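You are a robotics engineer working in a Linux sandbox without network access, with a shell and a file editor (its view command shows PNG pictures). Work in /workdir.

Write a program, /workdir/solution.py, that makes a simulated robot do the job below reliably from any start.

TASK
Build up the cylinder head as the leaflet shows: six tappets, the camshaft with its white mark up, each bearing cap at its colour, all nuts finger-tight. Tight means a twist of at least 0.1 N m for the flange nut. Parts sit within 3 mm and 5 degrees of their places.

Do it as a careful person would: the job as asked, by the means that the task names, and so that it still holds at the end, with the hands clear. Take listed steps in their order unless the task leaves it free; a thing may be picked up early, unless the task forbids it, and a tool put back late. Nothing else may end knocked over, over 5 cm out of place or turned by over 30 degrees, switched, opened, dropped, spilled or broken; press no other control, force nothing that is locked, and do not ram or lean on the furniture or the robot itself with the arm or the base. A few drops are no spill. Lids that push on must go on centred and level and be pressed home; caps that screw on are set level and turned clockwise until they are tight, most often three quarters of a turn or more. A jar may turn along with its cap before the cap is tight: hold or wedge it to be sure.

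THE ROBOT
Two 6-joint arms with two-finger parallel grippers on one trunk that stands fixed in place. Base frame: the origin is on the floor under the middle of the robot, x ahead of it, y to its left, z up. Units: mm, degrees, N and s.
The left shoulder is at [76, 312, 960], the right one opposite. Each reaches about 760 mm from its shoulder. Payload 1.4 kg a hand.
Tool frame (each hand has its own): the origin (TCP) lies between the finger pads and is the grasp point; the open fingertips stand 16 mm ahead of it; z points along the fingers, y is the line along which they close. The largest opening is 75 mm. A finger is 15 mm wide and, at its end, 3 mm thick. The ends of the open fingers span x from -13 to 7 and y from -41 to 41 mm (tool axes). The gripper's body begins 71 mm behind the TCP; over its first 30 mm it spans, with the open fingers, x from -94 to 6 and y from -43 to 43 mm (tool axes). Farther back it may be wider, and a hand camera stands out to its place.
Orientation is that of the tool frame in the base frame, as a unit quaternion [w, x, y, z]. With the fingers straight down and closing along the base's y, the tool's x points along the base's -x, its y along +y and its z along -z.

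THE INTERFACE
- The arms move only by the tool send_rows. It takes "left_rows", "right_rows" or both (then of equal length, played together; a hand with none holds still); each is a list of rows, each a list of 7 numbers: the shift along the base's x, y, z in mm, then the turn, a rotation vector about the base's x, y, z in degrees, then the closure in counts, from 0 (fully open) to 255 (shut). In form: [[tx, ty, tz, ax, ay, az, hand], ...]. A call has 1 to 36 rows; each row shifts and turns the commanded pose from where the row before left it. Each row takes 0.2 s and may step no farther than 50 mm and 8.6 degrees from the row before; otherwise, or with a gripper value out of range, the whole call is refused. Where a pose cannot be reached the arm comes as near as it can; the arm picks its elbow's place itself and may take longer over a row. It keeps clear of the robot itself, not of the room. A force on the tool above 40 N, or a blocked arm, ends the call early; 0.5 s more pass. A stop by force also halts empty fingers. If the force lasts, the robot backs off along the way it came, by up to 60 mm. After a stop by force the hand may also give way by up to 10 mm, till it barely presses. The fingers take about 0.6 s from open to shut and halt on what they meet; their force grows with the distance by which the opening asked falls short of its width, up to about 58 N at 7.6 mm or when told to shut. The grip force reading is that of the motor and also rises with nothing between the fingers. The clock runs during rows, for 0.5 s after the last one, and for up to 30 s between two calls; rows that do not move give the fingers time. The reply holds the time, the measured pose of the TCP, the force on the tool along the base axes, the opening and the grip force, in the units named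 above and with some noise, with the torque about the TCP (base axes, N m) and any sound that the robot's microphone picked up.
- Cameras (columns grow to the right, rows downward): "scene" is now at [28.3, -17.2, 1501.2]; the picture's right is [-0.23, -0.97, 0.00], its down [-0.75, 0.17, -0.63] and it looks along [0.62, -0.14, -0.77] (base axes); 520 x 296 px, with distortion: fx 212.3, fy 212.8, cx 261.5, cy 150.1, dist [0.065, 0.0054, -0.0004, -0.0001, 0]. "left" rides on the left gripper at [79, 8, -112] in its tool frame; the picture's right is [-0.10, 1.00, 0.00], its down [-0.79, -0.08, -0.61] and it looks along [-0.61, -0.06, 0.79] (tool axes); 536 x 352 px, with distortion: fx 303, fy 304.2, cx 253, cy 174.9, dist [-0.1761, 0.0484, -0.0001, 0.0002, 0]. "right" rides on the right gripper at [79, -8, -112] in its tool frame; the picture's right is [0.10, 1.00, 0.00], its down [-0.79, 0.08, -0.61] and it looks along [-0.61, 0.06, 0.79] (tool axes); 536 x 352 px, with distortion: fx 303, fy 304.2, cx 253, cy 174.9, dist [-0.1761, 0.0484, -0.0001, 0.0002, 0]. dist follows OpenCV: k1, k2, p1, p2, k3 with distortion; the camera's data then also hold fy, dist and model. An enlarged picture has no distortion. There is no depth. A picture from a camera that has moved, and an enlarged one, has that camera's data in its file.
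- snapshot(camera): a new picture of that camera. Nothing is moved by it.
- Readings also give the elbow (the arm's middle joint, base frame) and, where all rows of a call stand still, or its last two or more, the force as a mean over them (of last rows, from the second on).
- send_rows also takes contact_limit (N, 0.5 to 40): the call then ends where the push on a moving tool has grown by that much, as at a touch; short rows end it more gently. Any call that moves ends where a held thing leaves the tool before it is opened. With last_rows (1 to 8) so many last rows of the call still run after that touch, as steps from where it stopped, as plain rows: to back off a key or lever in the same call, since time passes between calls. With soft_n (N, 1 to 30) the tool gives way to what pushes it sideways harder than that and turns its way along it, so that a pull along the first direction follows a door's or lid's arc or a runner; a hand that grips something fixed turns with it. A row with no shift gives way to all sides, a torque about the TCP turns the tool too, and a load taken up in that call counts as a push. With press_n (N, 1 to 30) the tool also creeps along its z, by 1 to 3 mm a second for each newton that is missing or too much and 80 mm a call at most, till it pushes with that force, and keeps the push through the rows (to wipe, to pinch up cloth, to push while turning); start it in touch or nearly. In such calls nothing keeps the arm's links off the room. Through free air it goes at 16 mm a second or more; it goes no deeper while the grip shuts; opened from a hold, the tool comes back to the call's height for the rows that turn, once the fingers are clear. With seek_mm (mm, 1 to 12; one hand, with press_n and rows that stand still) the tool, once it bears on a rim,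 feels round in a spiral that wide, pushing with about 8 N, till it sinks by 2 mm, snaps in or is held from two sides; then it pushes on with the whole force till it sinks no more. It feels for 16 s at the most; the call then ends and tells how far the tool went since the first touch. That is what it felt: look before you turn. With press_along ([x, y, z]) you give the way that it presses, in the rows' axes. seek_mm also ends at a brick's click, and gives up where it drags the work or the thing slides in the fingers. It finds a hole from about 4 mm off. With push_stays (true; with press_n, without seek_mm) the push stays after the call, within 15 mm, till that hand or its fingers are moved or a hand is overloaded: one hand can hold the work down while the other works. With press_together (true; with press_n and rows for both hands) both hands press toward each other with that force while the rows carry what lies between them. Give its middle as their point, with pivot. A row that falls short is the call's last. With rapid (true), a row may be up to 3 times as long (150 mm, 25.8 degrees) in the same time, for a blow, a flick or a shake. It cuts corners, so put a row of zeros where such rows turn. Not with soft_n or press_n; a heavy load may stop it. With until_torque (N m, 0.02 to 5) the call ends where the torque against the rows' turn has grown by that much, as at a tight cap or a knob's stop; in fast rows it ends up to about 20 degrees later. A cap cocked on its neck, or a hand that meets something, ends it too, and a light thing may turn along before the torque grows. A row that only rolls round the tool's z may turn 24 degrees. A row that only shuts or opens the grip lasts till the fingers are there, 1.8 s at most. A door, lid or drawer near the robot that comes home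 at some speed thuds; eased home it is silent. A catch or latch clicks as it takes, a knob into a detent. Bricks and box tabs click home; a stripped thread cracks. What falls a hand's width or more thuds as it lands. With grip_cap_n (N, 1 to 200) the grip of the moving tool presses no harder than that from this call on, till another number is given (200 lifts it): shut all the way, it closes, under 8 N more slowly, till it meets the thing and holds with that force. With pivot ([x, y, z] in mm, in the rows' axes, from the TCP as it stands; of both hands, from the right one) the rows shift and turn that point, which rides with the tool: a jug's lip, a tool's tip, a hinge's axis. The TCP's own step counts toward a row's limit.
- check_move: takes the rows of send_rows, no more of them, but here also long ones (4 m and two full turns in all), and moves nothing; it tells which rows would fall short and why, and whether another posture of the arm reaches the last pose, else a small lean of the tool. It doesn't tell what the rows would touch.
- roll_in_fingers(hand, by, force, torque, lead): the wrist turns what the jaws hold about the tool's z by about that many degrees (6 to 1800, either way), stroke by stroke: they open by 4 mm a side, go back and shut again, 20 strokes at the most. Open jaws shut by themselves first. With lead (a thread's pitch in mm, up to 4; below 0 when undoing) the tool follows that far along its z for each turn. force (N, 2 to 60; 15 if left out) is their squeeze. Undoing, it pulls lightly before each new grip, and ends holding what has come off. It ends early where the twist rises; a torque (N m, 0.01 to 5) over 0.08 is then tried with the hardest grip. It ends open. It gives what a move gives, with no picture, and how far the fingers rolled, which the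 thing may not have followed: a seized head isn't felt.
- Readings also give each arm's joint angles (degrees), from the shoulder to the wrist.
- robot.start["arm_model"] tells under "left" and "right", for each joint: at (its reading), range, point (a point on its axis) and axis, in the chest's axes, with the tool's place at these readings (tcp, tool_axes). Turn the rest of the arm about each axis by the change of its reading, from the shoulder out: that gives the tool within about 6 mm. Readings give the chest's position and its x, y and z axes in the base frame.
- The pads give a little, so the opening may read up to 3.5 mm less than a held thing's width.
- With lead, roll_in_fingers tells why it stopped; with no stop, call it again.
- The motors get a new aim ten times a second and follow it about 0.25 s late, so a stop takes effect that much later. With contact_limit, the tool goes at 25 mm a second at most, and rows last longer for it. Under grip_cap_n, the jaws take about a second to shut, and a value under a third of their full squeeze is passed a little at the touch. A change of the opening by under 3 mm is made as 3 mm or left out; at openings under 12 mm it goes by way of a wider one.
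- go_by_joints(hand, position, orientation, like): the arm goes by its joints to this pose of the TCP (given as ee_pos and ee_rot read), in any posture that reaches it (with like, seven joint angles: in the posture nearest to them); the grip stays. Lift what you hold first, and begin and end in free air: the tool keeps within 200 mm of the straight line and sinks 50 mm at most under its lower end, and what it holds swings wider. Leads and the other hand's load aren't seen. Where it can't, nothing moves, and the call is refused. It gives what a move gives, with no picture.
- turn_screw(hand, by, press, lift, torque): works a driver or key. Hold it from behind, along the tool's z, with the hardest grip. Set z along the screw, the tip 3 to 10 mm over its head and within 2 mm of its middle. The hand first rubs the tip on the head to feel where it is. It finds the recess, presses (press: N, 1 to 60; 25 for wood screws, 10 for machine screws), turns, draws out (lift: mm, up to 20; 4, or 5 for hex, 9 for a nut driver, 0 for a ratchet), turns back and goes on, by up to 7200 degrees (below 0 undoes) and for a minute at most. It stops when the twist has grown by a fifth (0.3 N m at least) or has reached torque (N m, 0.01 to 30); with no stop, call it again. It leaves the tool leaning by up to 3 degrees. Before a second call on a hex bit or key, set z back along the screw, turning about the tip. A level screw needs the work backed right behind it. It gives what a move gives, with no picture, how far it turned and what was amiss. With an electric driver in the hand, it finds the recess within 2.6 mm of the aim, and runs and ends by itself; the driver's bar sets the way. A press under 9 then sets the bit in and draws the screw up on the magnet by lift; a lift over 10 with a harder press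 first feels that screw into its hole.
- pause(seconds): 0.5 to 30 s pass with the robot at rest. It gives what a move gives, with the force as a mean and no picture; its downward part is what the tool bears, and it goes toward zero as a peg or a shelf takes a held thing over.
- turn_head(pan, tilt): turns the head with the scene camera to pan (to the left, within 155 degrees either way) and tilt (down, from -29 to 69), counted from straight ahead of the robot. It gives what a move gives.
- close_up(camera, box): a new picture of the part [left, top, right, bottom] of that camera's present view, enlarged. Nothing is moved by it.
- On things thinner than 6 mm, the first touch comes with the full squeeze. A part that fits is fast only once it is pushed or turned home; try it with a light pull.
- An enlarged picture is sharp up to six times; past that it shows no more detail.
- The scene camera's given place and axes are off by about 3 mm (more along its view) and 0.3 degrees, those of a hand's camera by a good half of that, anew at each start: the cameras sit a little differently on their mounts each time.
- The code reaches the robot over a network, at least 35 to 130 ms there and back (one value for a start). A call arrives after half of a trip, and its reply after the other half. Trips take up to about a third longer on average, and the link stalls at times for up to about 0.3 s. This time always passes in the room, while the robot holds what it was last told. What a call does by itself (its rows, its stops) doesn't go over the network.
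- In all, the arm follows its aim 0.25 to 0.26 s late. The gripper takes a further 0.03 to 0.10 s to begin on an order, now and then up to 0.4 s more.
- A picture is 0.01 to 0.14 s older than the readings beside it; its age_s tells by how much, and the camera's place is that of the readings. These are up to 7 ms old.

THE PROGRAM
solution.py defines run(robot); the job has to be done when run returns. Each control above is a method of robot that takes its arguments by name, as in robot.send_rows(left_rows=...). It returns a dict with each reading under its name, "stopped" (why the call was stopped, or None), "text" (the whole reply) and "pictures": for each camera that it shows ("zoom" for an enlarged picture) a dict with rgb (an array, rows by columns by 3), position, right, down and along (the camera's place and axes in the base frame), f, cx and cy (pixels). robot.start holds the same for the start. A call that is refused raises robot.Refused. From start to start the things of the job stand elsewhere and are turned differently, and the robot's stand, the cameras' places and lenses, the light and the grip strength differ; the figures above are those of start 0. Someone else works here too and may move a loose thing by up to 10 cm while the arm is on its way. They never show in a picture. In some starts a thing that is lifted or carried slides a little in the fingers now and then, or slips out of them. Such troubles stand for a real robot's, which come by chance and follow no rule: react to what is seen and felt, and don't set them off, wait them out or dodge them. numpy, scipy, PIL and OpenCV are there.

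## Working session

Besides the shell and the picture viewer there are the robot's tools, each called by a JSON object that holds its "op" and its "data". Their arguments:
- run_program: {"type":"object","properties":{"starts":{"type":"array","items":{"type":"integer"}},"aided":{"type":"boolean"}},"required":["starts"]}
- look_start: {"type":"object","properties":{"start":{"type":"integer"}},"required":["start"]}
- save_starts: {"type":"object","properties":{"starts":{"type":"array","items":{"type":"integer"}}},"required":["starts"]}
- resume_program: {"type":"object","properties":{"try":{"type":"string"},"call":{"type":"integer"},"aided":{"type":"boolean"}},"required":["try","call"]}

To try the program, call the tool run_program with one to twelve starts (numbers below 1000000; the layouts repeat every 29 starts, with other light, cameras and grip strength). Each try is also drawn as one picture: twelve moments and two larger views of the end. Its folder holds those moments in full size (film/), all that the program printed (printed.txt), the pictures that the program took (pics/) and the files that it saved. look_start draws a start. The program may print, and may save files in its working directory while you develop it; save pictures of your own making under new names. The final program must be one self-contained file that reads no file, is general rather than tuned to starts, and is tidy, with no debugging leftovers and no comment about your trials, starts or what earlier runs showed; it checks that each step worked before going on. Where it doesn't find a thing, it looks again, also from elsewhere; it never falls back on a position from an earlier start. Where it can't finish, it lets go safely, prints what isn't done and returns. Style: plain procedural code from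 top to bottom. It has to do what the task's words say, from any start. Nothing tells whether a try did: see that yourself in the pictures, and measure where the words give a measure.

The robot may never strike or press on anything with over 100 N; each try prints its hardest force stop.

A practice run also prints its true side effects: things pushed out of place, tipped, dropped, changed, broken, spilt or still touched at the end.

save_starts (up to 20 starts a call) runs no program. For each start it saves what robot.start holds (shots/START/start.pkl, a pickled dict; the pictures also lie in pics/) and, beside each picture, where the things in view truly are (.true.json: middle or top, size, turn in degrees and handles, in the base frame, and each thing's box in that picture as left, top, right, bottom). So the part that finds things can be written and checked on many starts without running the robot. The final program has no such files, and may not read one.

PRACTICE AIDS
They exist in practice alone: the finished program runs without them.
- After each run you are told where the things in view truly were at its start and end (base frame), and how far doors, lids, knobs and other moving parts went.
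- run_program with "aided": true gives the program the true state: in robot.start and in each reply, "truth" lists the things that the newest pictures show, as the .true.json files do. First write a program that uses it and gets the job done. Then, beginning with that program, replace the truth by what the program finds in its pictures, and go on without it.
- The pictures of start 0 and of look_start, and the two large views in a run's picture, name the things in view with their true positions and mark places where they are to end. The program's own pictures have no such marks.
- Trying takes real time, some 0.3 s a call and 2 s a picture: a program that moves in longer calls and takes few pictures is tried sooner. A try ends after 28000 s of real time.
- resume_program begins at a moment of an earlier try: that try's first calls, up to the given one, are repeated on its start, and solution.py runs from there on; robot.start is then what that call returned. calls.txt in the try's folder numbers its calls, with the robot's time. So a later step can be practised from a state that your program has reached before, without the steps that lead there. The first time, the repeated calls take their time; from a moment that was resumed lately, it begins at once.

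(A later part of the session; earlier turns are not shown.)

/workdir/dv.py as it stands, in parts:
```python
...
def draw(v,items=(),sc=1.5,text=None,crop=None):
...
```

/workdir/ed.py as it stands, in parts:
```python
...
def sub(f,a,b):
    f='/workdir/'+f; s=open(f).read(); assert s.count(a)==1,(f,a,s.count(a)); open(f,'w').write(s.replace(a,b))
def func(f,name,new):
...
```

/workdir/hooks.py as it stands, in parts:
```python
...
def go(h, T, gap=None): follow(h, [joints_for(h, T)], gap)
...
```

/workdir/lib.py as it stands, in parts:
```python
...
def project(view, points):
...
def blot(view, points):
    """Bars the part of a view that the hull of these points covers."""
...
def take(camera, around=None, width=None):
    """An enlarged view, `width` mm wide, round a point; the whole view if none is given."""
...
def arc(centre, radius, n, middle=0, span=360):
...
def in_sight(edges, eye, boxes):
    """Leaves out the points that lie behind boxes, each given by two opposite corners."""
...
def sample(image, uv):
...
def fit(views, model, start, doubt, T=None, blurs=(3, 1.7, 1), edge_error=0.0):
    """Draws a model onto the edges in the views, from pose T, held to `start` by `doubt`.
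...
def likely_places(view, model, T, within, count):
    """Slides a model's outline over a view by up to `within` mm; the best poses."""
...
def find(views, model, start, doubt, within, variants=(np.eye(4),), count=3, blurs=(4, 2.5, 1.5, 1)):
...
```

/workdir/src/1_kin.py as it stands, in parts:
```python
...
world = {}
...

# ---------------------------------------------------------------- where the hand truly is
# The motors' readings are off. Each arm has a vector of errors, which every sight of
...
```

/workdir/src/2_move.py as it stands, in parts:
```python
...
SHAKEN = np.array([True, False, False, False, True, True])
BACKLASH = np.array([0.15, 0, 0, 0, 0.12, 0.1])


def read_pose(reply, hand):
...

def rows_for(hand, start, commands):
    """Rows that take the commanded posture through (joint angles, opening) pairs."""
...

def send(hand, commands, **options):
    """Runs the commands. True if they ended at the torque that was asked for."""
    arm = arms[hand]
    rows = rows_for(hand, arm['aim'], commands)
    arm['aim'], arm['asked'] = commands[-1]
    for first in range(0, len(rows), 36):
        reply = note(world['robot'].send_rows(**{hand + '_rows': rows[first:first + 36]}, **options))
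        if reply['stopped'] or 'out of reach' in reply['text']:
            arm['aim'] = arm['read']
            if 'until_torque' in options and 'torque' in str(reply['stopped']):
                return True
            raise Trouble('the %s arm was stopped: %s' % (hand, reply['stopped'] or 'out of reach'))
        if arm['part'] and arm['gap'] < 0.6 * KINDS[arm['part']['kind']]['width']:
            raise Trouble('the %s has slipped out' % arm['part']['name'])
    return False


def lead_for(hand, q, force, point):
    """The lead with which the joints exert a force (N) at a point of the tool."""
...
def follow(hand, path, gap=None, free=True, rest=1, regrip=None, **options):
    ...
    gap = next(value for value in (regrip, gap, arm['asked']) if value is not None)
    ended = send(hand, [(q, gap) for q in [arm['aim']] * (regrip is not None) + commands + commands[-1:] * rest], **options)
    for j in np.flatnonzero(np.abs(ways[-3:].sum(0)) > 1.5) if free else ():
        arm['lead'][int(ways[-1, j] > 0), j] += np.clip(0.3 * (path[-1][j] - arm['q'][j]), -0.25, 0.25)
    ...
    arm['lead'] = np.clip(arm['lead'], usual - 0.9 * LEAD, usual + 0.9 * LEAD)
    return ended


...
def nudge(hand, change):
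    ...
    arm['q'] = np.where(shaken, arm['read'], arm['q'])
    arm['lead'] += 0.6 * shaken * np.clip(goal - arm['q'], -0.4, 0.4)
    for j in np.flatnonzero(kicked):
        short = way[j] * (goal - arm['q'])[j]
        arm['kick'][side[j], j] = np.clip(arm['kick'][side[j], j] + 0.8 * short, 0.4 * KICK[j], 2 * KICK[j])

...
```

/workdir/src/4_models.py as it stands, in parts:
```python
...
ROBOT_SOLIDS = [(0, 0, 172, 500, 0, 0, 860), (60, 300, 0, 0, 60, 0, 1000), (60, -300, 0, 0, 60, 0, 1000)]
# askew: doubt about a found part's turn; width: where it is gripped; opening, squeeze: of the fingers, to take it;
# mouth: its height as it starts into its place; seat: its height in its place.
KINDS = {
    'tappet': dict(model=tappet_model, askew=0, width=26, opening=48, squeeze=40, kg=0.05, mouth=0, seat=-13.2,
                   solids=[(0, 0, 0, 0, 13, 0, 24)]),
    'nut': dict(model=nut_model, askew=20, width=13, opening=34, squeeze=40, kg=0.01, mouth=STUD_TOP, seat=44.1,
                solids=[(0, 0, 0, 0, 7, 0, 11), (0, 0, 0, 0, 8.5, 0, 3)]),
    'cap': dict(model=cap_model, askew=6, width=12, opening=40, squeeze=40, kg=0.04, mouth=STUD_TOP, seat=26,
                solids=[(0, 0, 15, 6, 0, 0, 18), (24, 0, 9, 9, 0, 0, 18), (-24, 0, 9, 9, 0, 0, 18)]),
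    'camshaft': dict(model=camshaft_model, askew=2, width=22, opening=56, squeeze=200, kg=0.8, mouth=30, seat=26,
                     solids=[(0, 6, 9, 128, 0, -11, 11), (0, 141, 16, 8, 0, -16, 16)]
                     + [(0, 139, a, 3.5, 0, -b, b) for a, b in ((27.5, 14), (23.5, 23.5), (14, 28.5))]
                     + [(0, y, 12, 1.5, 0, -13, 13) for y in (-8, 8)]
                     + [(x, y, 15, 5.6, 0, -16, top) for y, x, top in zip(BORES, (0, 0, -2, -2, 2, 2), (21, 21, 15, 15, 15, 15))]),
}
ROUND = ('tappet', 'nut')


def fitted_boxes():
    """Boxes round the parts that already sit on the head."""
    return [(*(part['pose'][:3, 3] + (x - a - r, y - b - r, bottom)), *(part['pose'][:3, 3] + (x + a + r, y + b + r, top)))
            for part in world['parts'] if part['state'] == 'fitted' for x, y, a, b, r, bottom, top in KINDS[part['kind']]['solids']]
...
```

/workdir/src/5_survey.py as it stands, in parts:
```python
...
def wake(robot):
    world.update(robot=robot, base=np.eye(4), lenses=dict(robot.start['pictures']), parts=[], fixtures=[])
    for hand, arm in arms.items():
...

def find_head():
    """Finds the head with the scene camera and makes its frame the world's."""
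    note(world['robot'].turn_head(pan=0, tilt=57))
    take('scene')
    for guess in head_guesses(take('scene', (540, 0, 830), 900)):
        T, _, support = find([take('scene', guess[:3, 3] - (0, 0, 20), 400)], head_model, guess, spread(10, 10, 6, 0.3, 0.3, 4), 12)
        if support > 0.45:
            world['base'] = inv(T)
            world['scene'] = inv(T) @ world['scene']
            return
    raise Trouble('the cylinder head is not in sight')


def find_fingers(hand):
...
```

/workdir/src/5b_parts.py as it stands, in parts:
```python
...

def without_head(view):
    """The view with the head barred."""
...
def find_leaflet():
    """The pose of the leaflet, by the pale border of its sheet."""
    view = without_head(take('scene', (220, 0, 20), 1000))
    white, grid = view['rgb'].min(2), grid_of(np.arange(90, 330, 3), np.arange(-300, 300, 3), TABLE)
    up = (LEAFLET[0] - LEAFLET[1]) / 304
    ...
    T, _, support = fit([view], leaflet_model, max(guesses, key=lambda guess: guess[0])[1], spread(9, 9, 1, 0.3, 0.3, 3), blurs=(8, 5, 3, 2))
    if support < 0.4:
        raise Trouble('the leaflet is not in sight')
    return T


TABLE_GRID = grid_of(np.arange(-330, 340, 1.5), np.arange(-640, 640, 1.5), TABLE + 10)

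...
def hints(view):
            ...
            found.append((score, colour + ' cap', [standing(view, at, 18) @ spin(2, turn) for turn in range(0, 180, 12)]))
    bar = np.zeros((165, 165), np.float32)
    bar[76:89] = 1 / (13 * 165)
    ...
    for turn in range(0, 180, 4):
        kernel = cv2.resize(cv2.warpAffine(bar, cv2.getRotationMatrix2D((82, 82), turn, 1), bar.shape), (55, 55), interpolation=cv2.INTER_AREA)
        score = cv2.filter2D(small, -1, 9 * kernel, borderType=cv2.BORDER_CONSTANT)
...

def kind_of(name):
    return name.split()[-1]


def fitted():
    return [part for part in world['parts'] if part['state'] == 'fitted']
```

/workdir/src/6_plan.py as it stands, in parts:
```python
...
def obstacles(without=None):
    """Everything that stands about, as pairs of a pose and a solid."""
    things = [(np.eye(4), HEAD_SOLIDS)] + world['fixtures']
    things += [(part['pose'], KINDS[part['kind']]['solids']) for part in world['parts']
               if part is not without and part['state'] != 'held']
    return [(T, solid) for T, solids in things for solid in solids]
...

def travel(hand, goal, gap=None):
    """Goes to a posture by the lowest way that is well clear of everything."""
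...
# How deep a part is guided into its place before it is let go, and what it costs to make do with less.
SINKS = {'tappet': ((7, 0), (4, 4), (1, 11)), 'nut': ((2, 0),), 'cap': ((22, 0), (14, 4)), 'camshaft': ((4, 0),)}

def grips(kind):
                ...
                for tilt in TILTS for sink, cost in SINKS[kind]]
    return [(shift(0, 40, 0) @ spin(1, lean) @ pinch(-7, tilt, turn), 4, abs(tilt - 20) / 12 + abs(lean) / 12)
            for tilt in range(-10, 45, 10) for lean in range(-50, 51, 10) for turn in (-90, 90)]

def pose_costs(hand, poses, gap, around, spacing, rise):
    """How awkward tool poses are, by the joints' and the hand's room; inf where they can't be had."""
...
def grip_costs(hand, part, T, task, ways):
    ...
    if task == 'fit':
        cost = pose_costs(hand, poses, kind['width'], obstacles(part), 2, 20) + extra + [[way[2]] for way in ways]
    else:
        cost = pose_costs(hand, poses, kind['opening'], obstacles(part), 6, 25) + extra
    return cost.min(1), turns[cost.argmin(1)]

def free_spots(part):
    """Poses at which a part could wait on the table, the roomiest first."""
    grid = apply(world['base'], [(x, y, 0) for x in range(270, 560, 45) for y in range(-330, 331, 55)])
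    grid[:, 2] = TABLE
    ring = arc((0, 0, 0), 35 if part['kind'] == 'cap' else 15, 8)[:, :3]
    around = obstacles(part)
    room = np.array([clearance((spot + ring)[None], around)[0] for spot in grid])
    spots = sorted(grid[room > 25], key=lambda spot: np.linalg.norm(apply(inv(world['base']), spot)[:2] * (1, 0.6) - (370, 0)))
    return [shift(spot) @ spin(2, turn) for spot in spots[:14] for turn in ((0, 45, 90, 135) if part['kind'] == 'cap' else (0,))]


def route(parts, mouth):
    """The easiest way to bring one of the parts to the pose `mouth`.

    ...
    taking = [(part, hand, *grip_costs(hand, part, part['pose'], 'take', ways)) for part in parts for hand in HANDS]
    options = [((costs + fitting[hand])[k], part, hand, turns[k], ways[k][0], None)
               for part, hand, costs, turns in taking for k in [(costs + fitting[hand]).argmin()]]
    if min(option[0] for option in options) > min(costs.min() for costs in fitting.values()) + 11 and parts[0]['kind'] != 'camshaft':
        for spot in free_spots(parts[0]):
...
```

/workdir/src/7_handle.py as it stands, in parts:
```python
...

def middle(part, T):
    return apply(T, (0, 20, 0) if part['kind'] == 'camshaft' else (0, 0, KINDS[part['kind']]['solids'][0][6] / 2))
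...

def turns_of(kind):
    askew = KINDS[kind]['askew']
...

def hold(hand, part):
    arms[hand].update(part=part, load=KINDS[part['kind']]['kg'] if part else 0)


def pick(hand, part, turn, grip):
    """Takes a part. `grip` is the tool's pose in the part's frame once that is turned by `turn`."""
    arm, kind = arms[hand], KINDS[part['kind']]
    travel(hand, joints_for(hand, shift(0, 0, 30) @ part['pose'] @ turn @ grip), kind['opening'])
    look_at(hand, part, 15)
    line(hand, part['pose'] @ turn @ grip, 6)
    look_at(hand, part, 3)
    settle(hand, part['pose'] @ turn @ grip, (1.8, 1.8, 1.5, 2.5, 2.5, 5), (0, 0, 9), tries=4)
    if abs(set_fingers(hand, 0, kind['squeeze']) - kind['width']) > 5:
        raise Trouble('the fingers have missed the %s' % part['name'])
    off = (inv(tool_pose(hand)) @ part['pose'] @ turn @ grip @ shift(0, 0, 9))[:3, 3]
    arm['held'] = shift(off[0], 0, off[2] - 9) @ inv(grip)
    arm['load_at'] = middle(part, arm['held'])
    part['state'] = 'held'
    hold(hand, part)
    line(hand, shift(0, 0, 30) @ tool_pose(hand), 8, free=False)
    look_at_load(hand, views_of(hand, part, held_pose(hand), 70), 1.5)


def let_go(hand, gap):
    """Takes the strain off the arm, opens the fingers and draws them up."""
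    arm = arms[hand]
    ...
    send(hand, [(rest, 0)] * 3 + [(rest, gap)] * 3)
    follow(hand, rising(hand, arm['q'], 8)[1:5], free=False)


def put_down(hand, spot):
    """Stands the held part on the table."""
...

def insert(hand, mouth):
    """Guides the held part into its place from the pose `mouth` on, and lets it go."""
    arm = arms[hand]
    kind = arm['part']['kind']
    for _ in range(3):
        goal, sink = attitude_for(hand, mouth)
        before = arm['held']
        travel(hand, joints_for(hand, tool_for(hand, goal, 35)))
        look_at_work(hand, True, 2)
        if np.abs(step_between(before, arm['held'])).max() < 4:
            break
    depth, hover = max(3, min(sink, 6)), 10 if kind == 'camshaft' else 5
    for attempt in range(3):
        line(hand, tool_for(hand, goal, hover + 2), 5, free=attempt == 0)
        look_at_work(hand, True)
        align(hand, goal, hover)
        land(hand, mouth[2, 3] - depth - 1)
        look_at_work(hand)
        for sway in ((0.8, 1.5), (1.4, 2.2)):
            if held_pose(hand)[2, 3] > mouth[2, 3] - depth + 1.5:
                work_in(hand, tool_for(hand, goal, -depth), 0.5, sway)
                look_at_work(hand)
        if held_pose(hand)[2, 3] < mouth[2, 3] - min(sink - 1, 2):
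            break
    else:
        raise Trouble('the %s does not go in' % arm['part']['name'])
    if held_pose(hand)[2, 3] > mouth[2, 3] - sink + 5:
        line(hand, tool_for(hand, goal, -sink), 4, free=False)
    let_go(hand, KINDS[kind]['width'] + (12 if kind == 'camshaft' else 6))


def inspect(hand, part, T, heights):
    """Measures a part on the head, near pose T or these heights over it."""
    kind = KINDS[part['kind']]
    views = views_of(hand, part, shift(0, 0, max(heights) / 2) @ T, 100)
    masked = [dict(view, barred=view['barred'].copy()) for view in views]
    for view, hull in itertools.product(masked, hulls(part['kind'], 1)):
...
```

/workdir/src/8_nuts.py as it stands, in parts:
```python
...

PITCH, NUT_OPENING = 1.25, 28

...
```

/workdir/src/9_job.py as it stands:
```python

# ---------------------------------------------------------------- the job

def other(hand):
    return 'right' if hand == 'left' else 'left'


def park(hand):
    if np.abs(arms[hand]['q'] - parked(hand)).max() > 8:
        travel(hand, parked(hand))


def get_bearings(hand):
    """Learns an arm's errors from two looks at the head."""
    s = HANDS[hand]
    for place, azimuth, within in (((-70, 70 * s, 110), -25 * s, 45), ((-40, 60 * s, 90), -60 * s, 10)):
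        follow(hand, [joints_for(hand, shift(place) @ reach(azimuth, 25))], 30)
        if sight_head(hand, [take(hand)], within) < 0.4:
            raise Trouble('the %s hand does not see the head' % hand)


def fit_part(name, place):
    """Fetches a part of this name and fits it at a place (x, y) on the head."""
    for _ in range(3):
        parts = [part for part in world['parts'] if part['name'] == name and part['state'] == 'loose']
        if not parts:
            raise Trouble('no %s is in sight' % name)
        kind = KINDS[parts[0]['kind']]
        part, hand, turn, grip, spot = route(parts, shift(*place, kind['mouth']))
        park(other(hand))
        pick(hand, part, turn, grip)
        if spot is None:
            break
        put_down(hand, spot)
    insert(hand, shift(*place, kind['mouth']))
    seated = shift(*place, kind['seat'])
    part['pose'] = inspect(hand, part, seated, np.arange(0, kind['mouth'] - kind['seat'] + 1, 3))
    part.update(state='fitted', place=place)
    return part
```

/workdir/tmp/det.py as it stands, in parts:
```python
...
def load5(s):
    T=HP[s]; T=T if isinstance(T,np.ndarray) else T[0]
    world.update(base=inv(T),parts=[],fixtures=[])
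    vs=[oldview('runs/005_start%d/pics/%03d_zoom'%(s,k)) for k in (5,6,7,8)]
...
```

```bash
cd /workdir && cat > tmp/e.py <<'E'
from ed import *
# ---- moving
func('src/2_move.py','send','''
def send(hand, commands, **options):
    """Runs the commands, and makes sure that they ran out and that nothing was lost."""
    arm = arms[hand]
    rows = rows_for(hand, arm['aim'], commands)
    arm['aim'], arm['asked'] = commands[-1]
    for first in range(0, len(rows), 36):
        reply = note(world['robot'].send_rows(**{hand + '_rows': rows[first:first + 36]}, **options))
        stop = reply['stopped'] or 'out of reach' * ('out of reach' in reply['text'])
        if stop:
            arm['aim'] = arm['read']
        part = arm['part']
        if part and ('left the tool' in stop or arm['gap'] < 0.6 * KINDS[part['kind']]['width']):
            hold(hand, None)
            raise Trouble('the %s has slipped out' % part['name'])
        if stop:
            raise Trouble('the %s arm did not get there: %s' % (hand, stop))
''')
sub('src/2_move.py',"""    ended = send(hand, [(q, gap) for q in [arm['aim']] * (regrip is not None) + commands + commands[-1:] * rest], **options)
""","""    commands += commands[-1:] * rest
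    if arm['load'] > HEAVY:
        commands += [commands[-1], resting(hand, path[-1])]
    send(hand, [(q, gap) for q in [arm['aim']] * (regrip is not None) + commands], **options)
""")
sub('src/2_move.py',"    return ended\n","")
sub('src/2_move.py',"BACKLASH = np.array([0.15, 0, 0, 0, 0.12, 0.1])\n","BACKLASH = np.array([0.15, 0, 0, 0, 0.12, 0.1])\nHEAVY = 0.3\n")
sub('src/2_move.py',"""    arm['lead'] += 0.6 * shaken * np.clip(goal - arm['q'], -0.4, 0.4)
""","""    arm['lead'] += (0.6 * shaken + 0.8 * (change == 0) * ~SHAKEN) * np.clip(goal - arm['q'], -0.4, 0.4)
""")
sub('src/2_move.py',"0.8 * short","1.4 * short")
sub('src/2_move.py',"def rows_for(","""def hold(hand, part):
    arms[hand].update(part=part, load=KINDS[part['kind']]['kg'] if part else 0)


def rows_for(""")
func('src/7_handle.py','hold','')
sub('src/1_kin.py',"""# ---------------------------------------------------------------- where the hand truly is""","""# ---------------------------------------------------------------- where the hand truly is""")
# ---- models
s=open('/workdir/src/4_models.py').read(); i=s.index('# askew: doubt'); j=s.index("ROUND = ")
s=s[:i]+'''# askew: doubt about a found part's turn; width: where it is gripped; opening, squeeze: of the fingers, to take it;
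# mouth, seat: its height as it starts into its place, and in it; hover: how far over the mouth it is lined up;
# slack: how well, along and about each axis; sway: how hard it is worked in along x and y.
KINDS = {
    'camshaft': dict(model=camshaft_model, askew=2, width=22, opening=56, squeeze=200, kg=0.8,
                     mouth=33, seat=26, hover=8, slack=(1.5, 0.6, 4, 0.8, 1.5, 1), sway=(0.7, 3.3),
                     solids=[(0, 6, 9, 128, 0, -11, 11), (0, 141, 16, 8, 0, -16, 16)]
                     + [(0, 139, a, 3.5, 0, -b, b) for a, b in ((27.5, 14), (23.5, 23.5), (14, 28.5))]
                     + [(0, y, 12, 1.5, 0, -13, 13) for y in (-8, 8)]
                     + [(x, y, 15, 5.6, 0, -16, top) for y, x, top in zip(BORES, (0, 0, -2, -2, 2, 2), (21, 21, 15, 15, 15, 15))]),
    'cap': dict(model=cap_model, askew=6, width=12, opening=40, squeeze=40, kg=0.04,
                mouth=STUD_TOP, seat=26.3, hover=5, slack=(0.6, 0.6, 3, 2.5, 2.5, 1.2), sway=(1, 1),
                solids=[(0, 0, 15, 6, 0, 0, 18), (24, 0, 9, 9, 0, 0, 18), (-24, 0, 9, 9, 0, 0, 18)]),
    'tappet': dict(model=tappet_model, askew=0, width=26, opening=48, squeeze=40, kg=0.05,
                   mouth=0, seat=-11.6, hover=5, slack=(0.6, 0.6, 3, 2.5, 2.5, 15), sway=(1, 1),
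                   solids=[(0, 0, 0, 0, 13, 0, 24)]),
    'nut': dict(model=nut_model, askew=20, width=13, opening=34, squeeze=40, kg=0.01,
                mouth=STUD_TOP, seat=44.1, hover=5, slack=(0.6, 0.6, 3, 2.5, 2.5, 15), sway=(1, 1),
                solids=[(0, 0, 0, 0, 7, 0, 11), (0, 0, 0, 0, 8.5, 0, 3)]),
}
'''+s[j:]
s=s.replace('''def fitted_boxes():''','''def kind_of(name):
    return name.split()[-1]


def turns_of(kind):
    askew = KINDS[kind]['askew']
    return [spin(2, turn) for turn in ((0, -askew, askew) if askew else (0,))]


def middle(kind, T):
    return apply(T, (0, 20, 0) if kind == 'camshaft' else (0, 0, KINDS[kind]['solids'][0][6] / 2))


def fitted_boxes():''')
open('/workdir/src/4_models.py','w').write(s)
func('src/7_handle.py','middle',''); func('src/7_handle.py','turns_of','')
s=open('/workdir/src/7_handle.py').read(); s=s.replace('middle(part, ',"middle(part['kind'], "); open('/workdir/src/7_handle.py','w').write(s)
# ---- survey
sub('src/5_survey.py',"parts=[], fixtures=[])","parts=[], fixtures={}, misses=[])")
func('src/5_survey.py','find_head','''
def find_head():
    """Finds the head with the scene camera and makes its frame the world's."""
    for pan, tilt in ((0, 57), (10, 52), (-10, 52), (0, 62)):
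        note(world['robot'].turn_head(pan=pan, tilt=tilt))
        take('scene')
        for guess in head_guesses(take('scene', (540, 0, 830), 900)):
            T, _, support = find([take('scene', guess[:3, 3] - (0, 0, 20), 400)], head_model, guess, spread(10, 10, 6, 0.3, 0.3, 4), 12)
            if support > 0.45:
                world.update(base=inv(T), scene=inv(T) @ world['scene'], fixtures={'robot': (inv(T), ROBOT_SOLIDS)})
                return
    raise Trouble('the cylinder head is not in sight')
''')
f='src/5b_parts.py'
func(f,'without_head','''
def bar(view, T, solids):
    for solid in solids:
        blot(view, apply(T, corners(solid, 2.5)))


def bar_known(view):
    """Bars all that is known to stand on the table."""
    bar(view, np.eye(4), HEAD_SOLIDS)
    for name in {'leaflet', 'cradle'} & set(world['fixtures']):
        bar(view, *world['fixtures'][name])
    for part in world['parts']:
        bar(view, part['pose'], KINDS[part['kind']]['solids'])
    return view
''')
sub(f,'''    """The pose of the leaflet, by the pale border of its sheet."""
    view = without_head(take('scene', (220, 0, 20), 1000))
''','''    """Finds the leaflet by the pale border of its sheet."""
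    view = take('scene', (220, 0, 20), 1000)
    bar(view, np.eye(4), HEAD_SOLIDS)
''')
sub(f,'''    if support < 0.4:
        raise Trouble('the leaflet is not in sight')
    return T
''','''    if support > 0.4:
        world['fixtures']['leaflet'] = (T, LEAFLET_SOLIDS)
''')
sub(f,"np.arange(-330, 340, 1.5), np.arange(-640, 640, 1.5)","np.arange(-284, 340, 1.5), np.arange(-580, 580, 1.5)")
s=open('/workdir/'+f).read(); s=s.replace('bar = np.zeros','shaft = np.zeros').replace('bar[','shaft[').replace('warpAffine(bar,','warpAffine(shaft,').replace('bar.shape','shaft.shape')
s=s[:s.index('def kind_of')]+'''def misses_at(T):
    """How often a hand has failed to find or to grip a part there."""
    return sum(np.linalg.norm(T[:2, 3] - miss) < 12 for miss in world['misses'])


def recognise(views):
    """Adds the parts that the views show on the table, large ones first, none within another."""
    guesses = [(*hint, view) for view in views for hint in hints(bar_known(view))]
    for _, name, tries, view in sorted(guesses, key=lambda guess: (list(KINDS).index(kind_of(guess[1])), -guess[0])):
        kind = kind_of(name)
        if sample(view['barred'], project(view, middle(kind, tries[0]))[None, None]).any():
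            continue
        if kind not in ROUND and any(part['name'] == name for part in world['parts']):
            continue
        model, within = KINDS[kind]['model'], 25 if kind == 'camshaft' else 5
        fits = [fit([view], model, T, spread(within, within, 0.5, 0.3, 0.3, KINDS[kind]['askew'] or 0.01), likely)
                for T in tries for likely in likely_places(view, model, T, within, 2)]
        T, _, support = max(fits, key=lambda result: result[2], default=(None, None, 0))
        if support > (0.4 if kind == 'tappet' else 0.44) and misses_at(T) < 3:
            world['parts'].append(dict(name=name, kind=kind, pose=T, state='loose'))
            if kind == 'camshaft':
                world['fixtures']['cradle'] = (shift(*T[:2, 3], TABLE) @ spin(2, heading(T)), CRADLE_SOLIDS)
            for other in views:
                bar_known(other)


def survey():
    """Looks over the table with the scene camera and lists the loose parts anew."""
    world['parts'] = [part for part in world['parts'] if part['state'] == 'fitted']
    if not any(part['kind'] == 'camshaft' for part in world['parts']):
        world['fixtures'].pop('cradle', None)
    find_leaflet()
    recognise([take('scene', (x, y, TABLE), 600) for x in (-140, 160) for y in (-300, 0, 300)])


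def view_of_head():
    return take('scene', (0, 10, 10), 340)


def newly_at(name, place, before, after):
    """The part that has come to a place on the head between two views, if there is one."""
    kind = kind_of(name)
    model, seat, mouth = (KINDS[kind][key] for key in ('model', 'seat', 'mouth'))
    doubt = spread(1, 2, 2, 1, 5, 1) if kind == 'camshaft' else spread(0.5, 0.5, 2, 2, 4, 20 if kind == 'nut' else 1)
    fits = [fit([after], model, shift(*place, z) @ turn, doubt) for z in np.arange(seat, mouth + 3, 2)
            for turn in (turns_of(kind) if kind == 'nut' else [np.eye(4)])]
    gains = [support - fit([before], model, T, 1e-6 * np.eye(6), blurs=(1,))[2] for T, _, support in fits]
    if max(gains) > 0.12:
        return dict(name=name, kind=kind, pose=fits[np.argmax(gains)][0], state='loose', place=place)
'''
open('/workdir/'+f,'w').write(s)
# ---- plan
f='src/6_plan.py'
sub(f,"+ world['fixtures']","+ list(world['fixtures'].values())")
sub(f,"if part is not without and part['state'] != 'held']","if part is not without and part['state'] != 'held']")
sub(f,'''def travel(hand, goal, gap=None):''','''def over(hand, T, height):
    """The posture that high over the tool pose T."""
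    q = joints_for(hand, T)
    if joint_room(q) < 1:
        raise Trouble('the %s arm cannot reach that far' % hand)
    return rising(hand, q, height / 4)[4]


def lift(hand, height=32):
    follow(hand, rising(hand, arms[hand]['q'], height / 4)[1:5], free=False)


def travel(hand, goal, gap=None):''')
sub(f,"'camshaft': ((4, 0),)","'camshaft': ((7, 0),)")
sub(f,"pinch(-7, tilt, turn), 4, abs","pinch(-7, tilt, turn), 7, abs")
func(f,'pose_costs','''
def sag(hand, q, kg):
    """How far a load draws the hand down."""
    torques = gravity_torques(hand, q, 1) - gravity_torques(hand, q, 0)
    return kg * np.radians(torques ** 2 / STIFFNESS).sum(-1) / 0.00981


def pose_costs(hand, poses, gap, around, spacing, rise, kg=0):
    """How awkward tool poses are, by the joints' and the hand's room; inf where they can't be had."""
    cost, q = np.full(poses.shape[:-2], np.inf), joints_for(hand, poses)
    joints = np.minimum(joint_room(q), joint_room(joints_for(hand, shift(0, 0, rise) @ poses)) + 3)
    ok = joints > 5
    if ok.any():
        room = hand_room(poses[ok], gap, around, spacing)
        cost[ok] = np.where(room > 0.5, 12 / np.maximum(room, 0.5), np.inf) + 40 / joints[ok] + (sag(hand, q[ok], kg) / 25) ** 2
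    return cost
''')
sub(f,"obstacles(part), 2, 20)","obstacles(part), 2, 20, kind['kg'])")
sub(f,"obstacles(part), 6, 25)","obstacles(part), 6, 25, kind['kg'])")
func(f,'free_spots','''
def free_spots(part):
    """Poses at which a part could wait on the table, the handiest first."""
    if part['kind'] == 'camshaft':
        return []
    grid = apply(world['base'], [(x, y, 0) for x in range(270, 560, 45) for y in range(-330, 331, 55)])
    grid[:, 2] = TABLE
    ring = arc((0, 0, 0), 35 if part['kind'] == 'cap' else 15, 8)[:, :3]
    around = obstacles(part)
    spots = [spot for spot in grid if spot[0] > -225 and clearance((spot + ring)[None], around)[0] > 25]
    spots.sort(key=lambda spot: np.linalg.norm(apply(inv(world['base']), spot)[:2] * (1, 0.6) - (370, 0)))
    return [shift(spot) @ spin(2, turn) for spot in spots[:14] for turn in ((0, 45, 90, 135) if part['kind'] == 'cap' else (0,))]
''')
sub(f," + 11 and parts[0]['kind'] != 'camshaft':"," + 11:")
sub(f,"""    options = [((costs + fitting[hand])[k], part,""","""    taking = [(part, hand, costs + 6 * misses_at(part['pose']), turns) for part, hand, costs, turns in taking]
    options = [((costs + fitting[hand])[k], part,""")
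open('/workdir/'+f,'a').write('''

def vantage(spot):
    """The hand and posture from which a camera best looks past the head at a spot on the table."""
    ways = np.array([shift(*spot, TABLE) @ reach(azimuth, tilt) @ shift(-np.array(ahead)) for azimuth in range(-90, 91, 15)
                     for tilt in range(-20, 41, 10) for ahead in ((-40, 0, 190), (-15, 0, 140), (-90, 0, 190))])
    options = []
    for hand in HANDS:
        eyes = (ways @ arms[hand]['mount'])[:, :3, 3]
        hidden = [not len(in_sight(np.array([(*spot, TABLE + 5)]), eye, [(-54, -128, TABLE, 54, 128, 30)])) for eye in eyes]
        costs = 3 * pose_costs(hand, ways, OPEN, obstacles(), 8, 20) + np.linalg.norm(eyes[:, :2] - spot, axis=1) / 30 + 50 * np.array(hidden)
        options.append((costs.min(), hand, joints_for(hand, ways[costs.argmin()])))
    cost, hand, q = min(options, key=lambda option: option[0])
    return (hand, q) if cost < 50 else (None, None)
''')
# ---- handling
f='src/7_handle.py'
func(f,'pick','''
def pick(hand, part, turn, grip):
    """Takes a part. `grip` is the tool's pose in the part's frame once that is turned by `turn`."""
    arm, kind = arms[hand], KINDS[part['kind']]
    travel(hand, over(hand, part['pose'] @ turn @ grip, 30), kind['opening'])
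    world['misses'].append(part['pose'][:2, 3])
    look_at(hand, part, 15)
    line(hand, part['pose'] @ turn @ grip, 6)
    look_at(hand, part, 3)
    settle(hand, part['pose'] @ turn @ grip, (1.8, 1.8, 1.5, 2.5, 2.5, 5), (0, 0, 9), tries=4)
    if abs(set_fingers(hand, 0, kind['squeeze']) - kind['width']) > 5:
        raise Trouble('the fingers have missed the %s' % part['name'])
    world['misses'].pop()
    off = (inv(tool_pose(hand)) @ part['pose'] @ turn @ grip @ shift(0, 0, 9))[:3, 3]
    arm['held'] = shift(off[0], 0, off[2] - 9) @ inv(grip)
    arm['load_at'] = middle(part['kind'], arm['held'])
    part['state'] = 'held'
    hold(hand, part)
    lift(hand)
    look_at_load(hand, views_of(hand, part, held_pose(hand), 70), 1.5)
''')
sub(f,"    follow(hand, rising(hand, arm['q'], 8)[1:5], free=False)\n","    lift(hand)\n")
func(f,'put_down','''
def put_down(hand, spots):
    """Stands the held part on the first of the spots that it can be brought to."""
    arm = arms[hand]
    part = arm['part']
    for spot in spots:
        cost, turns = grip_costs(hand, part, spot, 'put', [(inv(arm['held']), 0, 0)])
        if np.isfinite(cost[0]):
            break
    else:
        raise Trouble('the %s cannot be put down' % part['name'])
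    travel(hand, over(hand, tool_for(hand, spot @ turns[0]), 25))
    look_at_load(hand, views_of(hand, part, held_pose(hand), 70), 2)
    line(hand, tool_for(hand, spot @ turns[0], -4), 4, free=False, rest=2)
    let_go(hand, KINDS[part['kind']]['opening'])
    part.update(pose=shift(*part['pose'][:2, 3], spot[2, 3]) @ spin(2, heading(part['pose'])), moved=True)
''')
func(f,'align','''
def align(hand, goal):
    """Brings the held part to where the shoulder alone would lower it onto the pose `goal`."""
    arm = arms[hand]
    slack, hover = (KINDS[arm['part']['kind']][key] for key in ('slack', 'hover'))
    for _ in range(3):
        settle(hand, tool_for(hand, goal), slack, arm['held'][:3, 3], hover, 4)
        look_at_work(hand)
        miss = miss_at(hand, tool_for(hand, goal), arm['held'][:3, 3], True)[0] + (0, 0, hover, 0, 0, 0)
        if np.linalg.norm(miss / slack) < 1.4:
            return
''')
func(f,'work_in','''
def work_in(hand, T, first, last):
    """Bears down toward tool pose T and pushes round in a widening circle, so that the part finds its way.

    `first` and `last` give the sideways and the downward force at the start and at the end."""
    arm = arms[hand]
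    q, sway = joints_for(hand, T), KINDS[arm['part']['kind']]['sway']
    centre = resting(hand, q) + np.eye(6)[1] * (arm['lead'][1, 1] - arm['lead'][0, 1]) / 2
    pushes = [(sway[0] * side * np.cos(k), sway[1] * side * np.sin(k), -down) for k, (side, down) in enumerate(np.linspace(first, last, 19))]
    send(hand, [(centre + lead_for(hand, q, push, arm['held'][:3, 3]), arm['asked']) for push in pushes + [(0, 0, -last[1])] * 2])
''')
func(f,'insert','''
def insert(hand, mouth):
    """Guides the held part into its place from the pose `mouth` on, and lets it go."""
    arm = arms[hand]
    name, kind = arm['part']['name'], KINDS[arm['part']['kind']]
    for _ in range(3):
        goal, sink = attitude_for(hand, mouth)
        before = arm['held']
        travel(hand, over(hand, tool_for(hand, goal), 35))
        look_at_work(hand, True, 2)
        if np.abs(step_between(before, arm['held'])).max() < 4:
            break
    depth = max(3, min(sink, 6))

    def sunk():
        return mouth[2, 3] - held_pose(hand)[2, 3]

    for attempt in range(3):
        line(hand, tool_for(hand, goal, kind['hover'] + 2), 5, free=attempt == 0)
        look_at_work(hand, True)
        align(hand, goal)
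        land(hand, mouth[2, 3] - depth - 1)
        look_at_work(hand)
        for forces in (((0.8, 0.5), (1.5, 2.5)), ((1.4, 1.5), (2.2, 4))):
            if sunk() < depth - 1.5:
                work_in(hand, tool_for(hand, goal, -depth), *forces)
                look_at_work(hand)
        if sunk() > min(sink - 1, 2):
            break
    else:
        if np.linalg.norm((held_pose(hand) - mouth)[:2, 3]) > 1.2 or sunk() < -3:
            raise Trouble('the %s does not go in' % name)
    if sunk() < sink - 5:
        line(hand, tool_for(hand, goal, -sink), 4, free=False)
    let_go(hand, kind['width'] + (12 if name == 'camshaft' else 6))
''')
func(f,'inspect','')
f='src/8_nuts.py'
func(f,'tighten','''
def nut_height(hand, part, heights):
    """Measures the height of a nut on its stud, near one of the heights; the first if it does not show."""
    view = take(hand, (*part['place'], np.mean(heights) + 5), 100)
    masked = dict(view, barred=view['barred'].copy())
    bar(masked, shift(*part['place'], 0), [(0, 0, 0, 0, 7, min(heights), max(heights) + 10)])
    sight_head(hand, [masked])
    fits = [fit([dict(view, pose=camera_pose(hand))], nut_model, shift(*part['place'], height) @ turn,
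                spread(0.5, 0.5, 3, 2, 2, 20), blurs=(8, 5, 3, 1.7, 1)) for height in heights for turn in turns_of('nut')]
    T, _, support = max(fits, key=lambda result: result[2])
    return T[2, 3] if support > 0.3 else heights[0]


def tighten(part):
    """Runs a nut down its stud until it stands on the cap and has twice resisted the fingers."""
    hand, grip, first, last = stroke_for(part)
    seat, height, offset = KINDS['nut']['seat'], part['pose'][2, 3], np.zeros(3)

    def at(azimuth):
        return shift(*part['place'], max(height - 2, seat + 0.4)) @ spin(2, azimuth) @ grip

    def swing(start, end, stride, aside=(0, 0, 0), **options):
        azimuths = np.linspace(start, end, int(np.ceil(abs(end - start) / stride)) + 1)[1:]
        follow(hand, list(joints_for(hand, shift(aside) @ at(azimuths))), **options)

    travel(hand, over(hand, at(first), 26), NUT_OPENING)
    sight_head(hand, [take(hand)], 6)
    height = nut_height(hand, part, [height])
    line(hand, at(first), 5)
    resisted, unseen = 0, np.inf
    for _ in range(int(4500 / (first - last))):
        if unseen >= 350 or height < seat + 1:
            height, unseen = nut_height(hand, part, [height]), 0
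        if resisted >= 2 and height < seat + 1:
            return lift(hand)
        settle(hand, at(first), (4, 4, 2.5, 6, 6, 12), (0, 0, 9), tries=2)
        gently = height - PITCH * (first - last) / 360 < seat + 0.5
        try:
            swing(first, last, 4 if gently else 7, free=False, regrip=0, grip_cap_n=40, **({'until_torque': TWIST} if gently else {}))
            resisted = 0
        except Trouble as stop:
            if 'torque' not in str(stop) and 'left the tool' not in str(stop):
                raise
            resisted += 'torque' in str(stop)
        reached = np.clip(heading(tool_pose(hand) @ inv(grip)), last, first - 1)
        height, unseen = max(seat, height - PITCH * (first - reached) / 360), unseen + first - last
        swing(reached, first, 7, offset, regrip=NUT_OPENING)
        if not resisted:
            offset = np.clip(offset + 0.7 * miss_at(hand, at(first), (0, 0, 9), False)[0][:3], -6, 6)
    raise Trouble('the %s does not become tight' % part['name'])
''')
sub(f,"PITCH, NUT_OPENING = 1.25, 28","PITCH, NUT_OPENING, TWIST = 1.25, 28, 0.2")
open('/workdir/src/9_job.py','w').write('''

# ---------------------------------------------------------------- the job

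STEPS = ([('tappet', (0, y)) for y in BORES] + [('camshaft', (0, 0))] + [(colour + ' cap', (0, y)) for colour, y in BEARINGS.items()]
         + [('nut', (x, BEARINGS[colour])) for colour in ('yellow', 'red', 'blue') for x in (STUD_X, -STUD_X)])
HIDING_PLACES = [(105, 70), (105, -70)] + [(x, y) for y in (220, -220, 0, 420, -420) for x in (-170, 0, 170) if y or x < 0]


def park(*hands):
    for hand in hands:
        if np.abs(arms[hand]['q'] - parked(hand)).max() > 8:
            travel(hand, parked(hand))


def clear_for(hand):
    park(*set(HANDS) - {hand})


def get_bearings(hand):
    """Learns where a hand's camera sits, and the arm's errors from two looks at the head."""
    s, seen = HANDS[hand], 0
    for place, azimuth in (((-70, 70 * s, 110), -25), ((-40, 60 * s, 90), -60), ((-90, 30 * s, 110), -40), ((-60, 90 * s, 130), -50)):
        follow(hand, [joints_for(hand, shift(place) @ reach(azimuth * s, 25))], 30)
        seen += sight_head(hand, [take(hand)], 10 if seen else 45) > 0.4
        if seen == 2:
            return park(hand)
    raise Trouble('the %s hand does not see the head' % hand)


def get_ready():
    for hand in HANDS:
        go_by_joints(hand, parked(hand))
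    find_head()
    survey()
    for hand in HANDS:
        find_fingers(hand)
        get_bearings(hand)


def loose(name):
    return [part for part in world['parts'] if part['name'] == name and part['state'] == 'loose']


def search(name):
    """Looks for a part with the hands' cameras, first behind the head."""
    for spot in HIDING_PLACES:
        hand, q = vantage(spot)
        if hand:
            clear_for(hand)
            travel(hand, q, OPEN)
            view = take(hand)
            sight_head(hand, [view])
            recognise([view])
            if loose(name):
                return loose(name)
    raise Trouble('no %s is to be found' % name)


def bring(parts, place):
    """Brings one of the parts to a place on the head, by way of the table where it needs another grip."""
    name, mouth = parts[0]['name'], shift(*place, KINDS[parts[0]['kind']]['mouth'])
    while True:
        part, hand, turn, grip, spot = route(parts, mouth)
        clear_for(hand)
        pick(hand, part, turn, grip)
        if spot is None:
            break
        put_down(hand, [spot] + free_spots(part))
    insert(hand, mouth)
    world['parts'] = [other for other in world['parts'] if other is not part]


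def is_seated(part):
    """Whether a part lies well within the allowed distance and angle of its place."""
    off = six(shift(*part['place'], KINDS[part['kind']]['seat']) @ inv(shift(part['pose'][:3, 3])) @ shift(0, 0, 0))
    lean = np.linalg.norm(six(part['pose'] @ spin(2, -heading(part['pose'])))[3:])
    return np.linalg.norm(off[:3]) < 2.5 and (lean < 3.5 or part['kind'] != 'camshaft')


def make_safe():
    """Puts down whatever is held, and takes both hands clear."""
    for hand, arm in arms.items():
        for _ in range(3):
            try:
                if arm['part']:
                    lift(hand)
                    put_down(hand, free_spots(arm['part']) + [arm['part']['pose']])
                elif np.abs(arm['q'] - parked(hand)).max() > 8:
                    set_fingers(hand, min(OPEN, arm['gap'] + 14))
                    lift(hand, 48)
                park(hand)
                go_by_joints(hand, parked(hand))
                break
            except (Trouble, world['robot'].Refused) as trouble:
                print('While clearing away:', trouble)


def install(name, place):
    """Keeps at one part until the scene camera shows it in its place."""
    before, tight, troubles = view_of_head(), name != 'nut', 0
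    for attempt in range(16):
        try:
            park(*HANDS)
            part = newly_at(name, place, before, view_of_head()) if attempt else None
            world['parts'] = [other for other in world['parts'] if other.get('place') != place or other['state'] == 'fitted'] + [part] * bool(part)
            if part and tight and is_seated(part):
                part.update(state='fitted', pose=shift(*place, KINDS[part['kind']]['seat']))
                return
            if part and name == 'nut':
                tighten(part)
                tight = True
            else:
                bring([part] if part else loose(name) or search(name), place)
        except (Trouble, world['robot'].Refused) as trouble:
            print('At the %s: %s' % (name, trouble))
            make_safe()
            survey()
    raise Trouble('the %s could not be fitted' % name)


def run(robot):
    wake(robot)
    done = 0
    try:
        get_ready()
        for name, place in STEPS:
            if done and kind_of(name) != kind_of(STEPS[done - 1][0]):
                survey()
            install(name, place)
            done += 1
    except (Trouble, robot.Refused) as trouble:
        print('Giving up:', trouble)
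        make_safe()
    for name, place in STEPS[done:]:
        print('Not done: the %s at %s on the head' % (name, place))
    if done == len(STEPS):
        print('The head is built up and all nuts are tight.')
''')
sub('src/9_job.py',"""    off = six(shift(*part['place'], KINDS[part['kind']]['seat']) @ inv(shift(part['pose'][:3, 3])) @ shift(0, 0, 0))
    lean = np.linalg.norm(six(part['pose'] @ spin(2, -heading(part['pose'])))[3:])
    return np.linalg.norm(off[:3]) < 2.5 and (lean < 3.5 or part['kind'] != 'camshaft')
""","""    off = step_between(shift(*part['place'], KINDS[part['kind']]['seat']), part['pose'])
    return np.linalg.norm(off[:3]) < 2.5 and (part['kind'] != 'camshaft' or np.linalg.norm(off[3:]) < 3.5)
""")
sub('src/9_job.py',"    name, mouth = parts[0]['name'], shift(*place, KINDS[parts[0]['kind']]['mouth'])\n","    mouth = shift(*place, KINDS[parts[0]['kind']]['mouth'])\n")
E
./py tmp/e.py; sed -i 's/parts=\[\],fixtures=\[\]/parts=[],fixtures={},misses=[]/' dv.py tmp/det.py; ./mk.sh
cat > tmp/a.py <<'E'
from tmp.det import *
LF={0:(142.5,33,3),1:(161,17,1),2:(125,16,-4.4),3:(190,-100,6),4:(183,-60,-7),5:(156,101,9.3),6:(166,-101,9),7:(168,-82,-1),8:(158,45,1.6),9:(196,116,4.6),10:(172,-7,-7),11:(191,-79,1.3)}
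for s in range(12):
    vs=load5(s); TT=[t for t in tr(s) if any(k in t[0] for k in KINDS) and 'cradle' not in t[0]]; world['fixtures']['leaflet']=(shift(*LF[s][:2],TABLE)@spin(2,LF[s][2]),LEAFLET_SOLIDS); t0=time.time()
    recognise(vs); out=[]; used=set()
    for p in world['parts']:
        c=apply(p['pose'],(0,14*(p['kind']=='camshaft'),0)); d=[np.linalg.norm(t[1][:2]-c[:2])+99*(p['kind'] not in t[0] or p['name'].split()[0] not in t[0]) for t in TT]; k=np.argmin(d)
        if d[k]<15: used.add(k)
        else: out.append('EXTRA %s %s'%(p['name'],c[:2].round()))
    out+=['MISSED %s %s'%(t[0],t[1][:2].round()) for k,t in enumerate(TT) if k not in used]
    print(s,{k:sum(p['kind']==k for p in world['parts']) for k in KINDS},out,'%.0fs'%(time.time()-t0))
E
./py tmp/a.py
```

```text
0 {'camshaft': 1, 'cap': 3, 'tappet': 6, 'nut': 7} ['EXTRA blue cap [ -64. -267.]', 'EXTRA nut [-186. -194.]'] 3s
1 {'camshaft': 1, 'cap': 3, 'tappet': 6, 'nut': 6} [] 3s
2 {'camshaft': 1, 'cap': 3, 'tappet': 6, 'nut': 7} ['EXTRA nut [-288. -465.]'] 3s
3 {'camshaft': 1, 'cap': 3, 'tappet': 6, 'nut': 6} [] 3s
4 {'camshaft': 1, 'cap': 3, 'tappet': 6, 'nut': 7} ['EXTRA nut [-181. -170.]'] 3s
5 {'camshaft': 1, 'cap': 3, 'tappet': 6, 'nut': 7} ['EXTRA nut [-173.  -67.]'] 3s
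6 {'camshaft': 1, 'cap': 3, 'tappet': 6, 'nut': 6} [] 2s
7 {'camshaft': 1, 'cap': 3, 'tappet': 6, 'nut': 6} [] 2s
8 {'camshaft': 1, 'cap': 3, 'tappet': 5, 'nut': 6} ['MISSED bucket tappet [110.  58.]'] 2s
9 {'camshaft': 1, 'cap': 3, 'tappet': 7, 'nut': 6} ['EXTRA tappet [-292.  396.]'] 3s
10 {'camshaft': 1, 'cap': 3, 'tappet': 6, 'nut': 7} ['EXTRA nut [-287. -529.]'] 3s
11 {'camshaft': 1, 'cap': 3, 'tappet': 7, 'nut': 6} ['EXTRA tappet [-292.  433.]'] 3s
```

```bash
cd /workdir && cat > tmp/b.py <<'E'
from tmp.det import *
ims=[]
for s,p in ((0,(-186,-194)),(4,(-181,-170)),(5,(-173,-67))):
    vs=load5(s); recognise(vs)
    for v in vs:
        uv=project(v,np.array([(*p,TABLE)]))[0]
        if (uv>0).all() and (uv<(520,295)).all():
            v['rgb']=v['rgb']*(1-.35*v['barred'][...,None]*np.array([0,1,1])); ims.append(draw(v,[(np.array([(*p,TABLE)]),np.eye(4))],3,s,(450,300))); break
mont(ims,'tmp/a.png',3)
E
./py tmp/b.py
```

```text
(no output)
```

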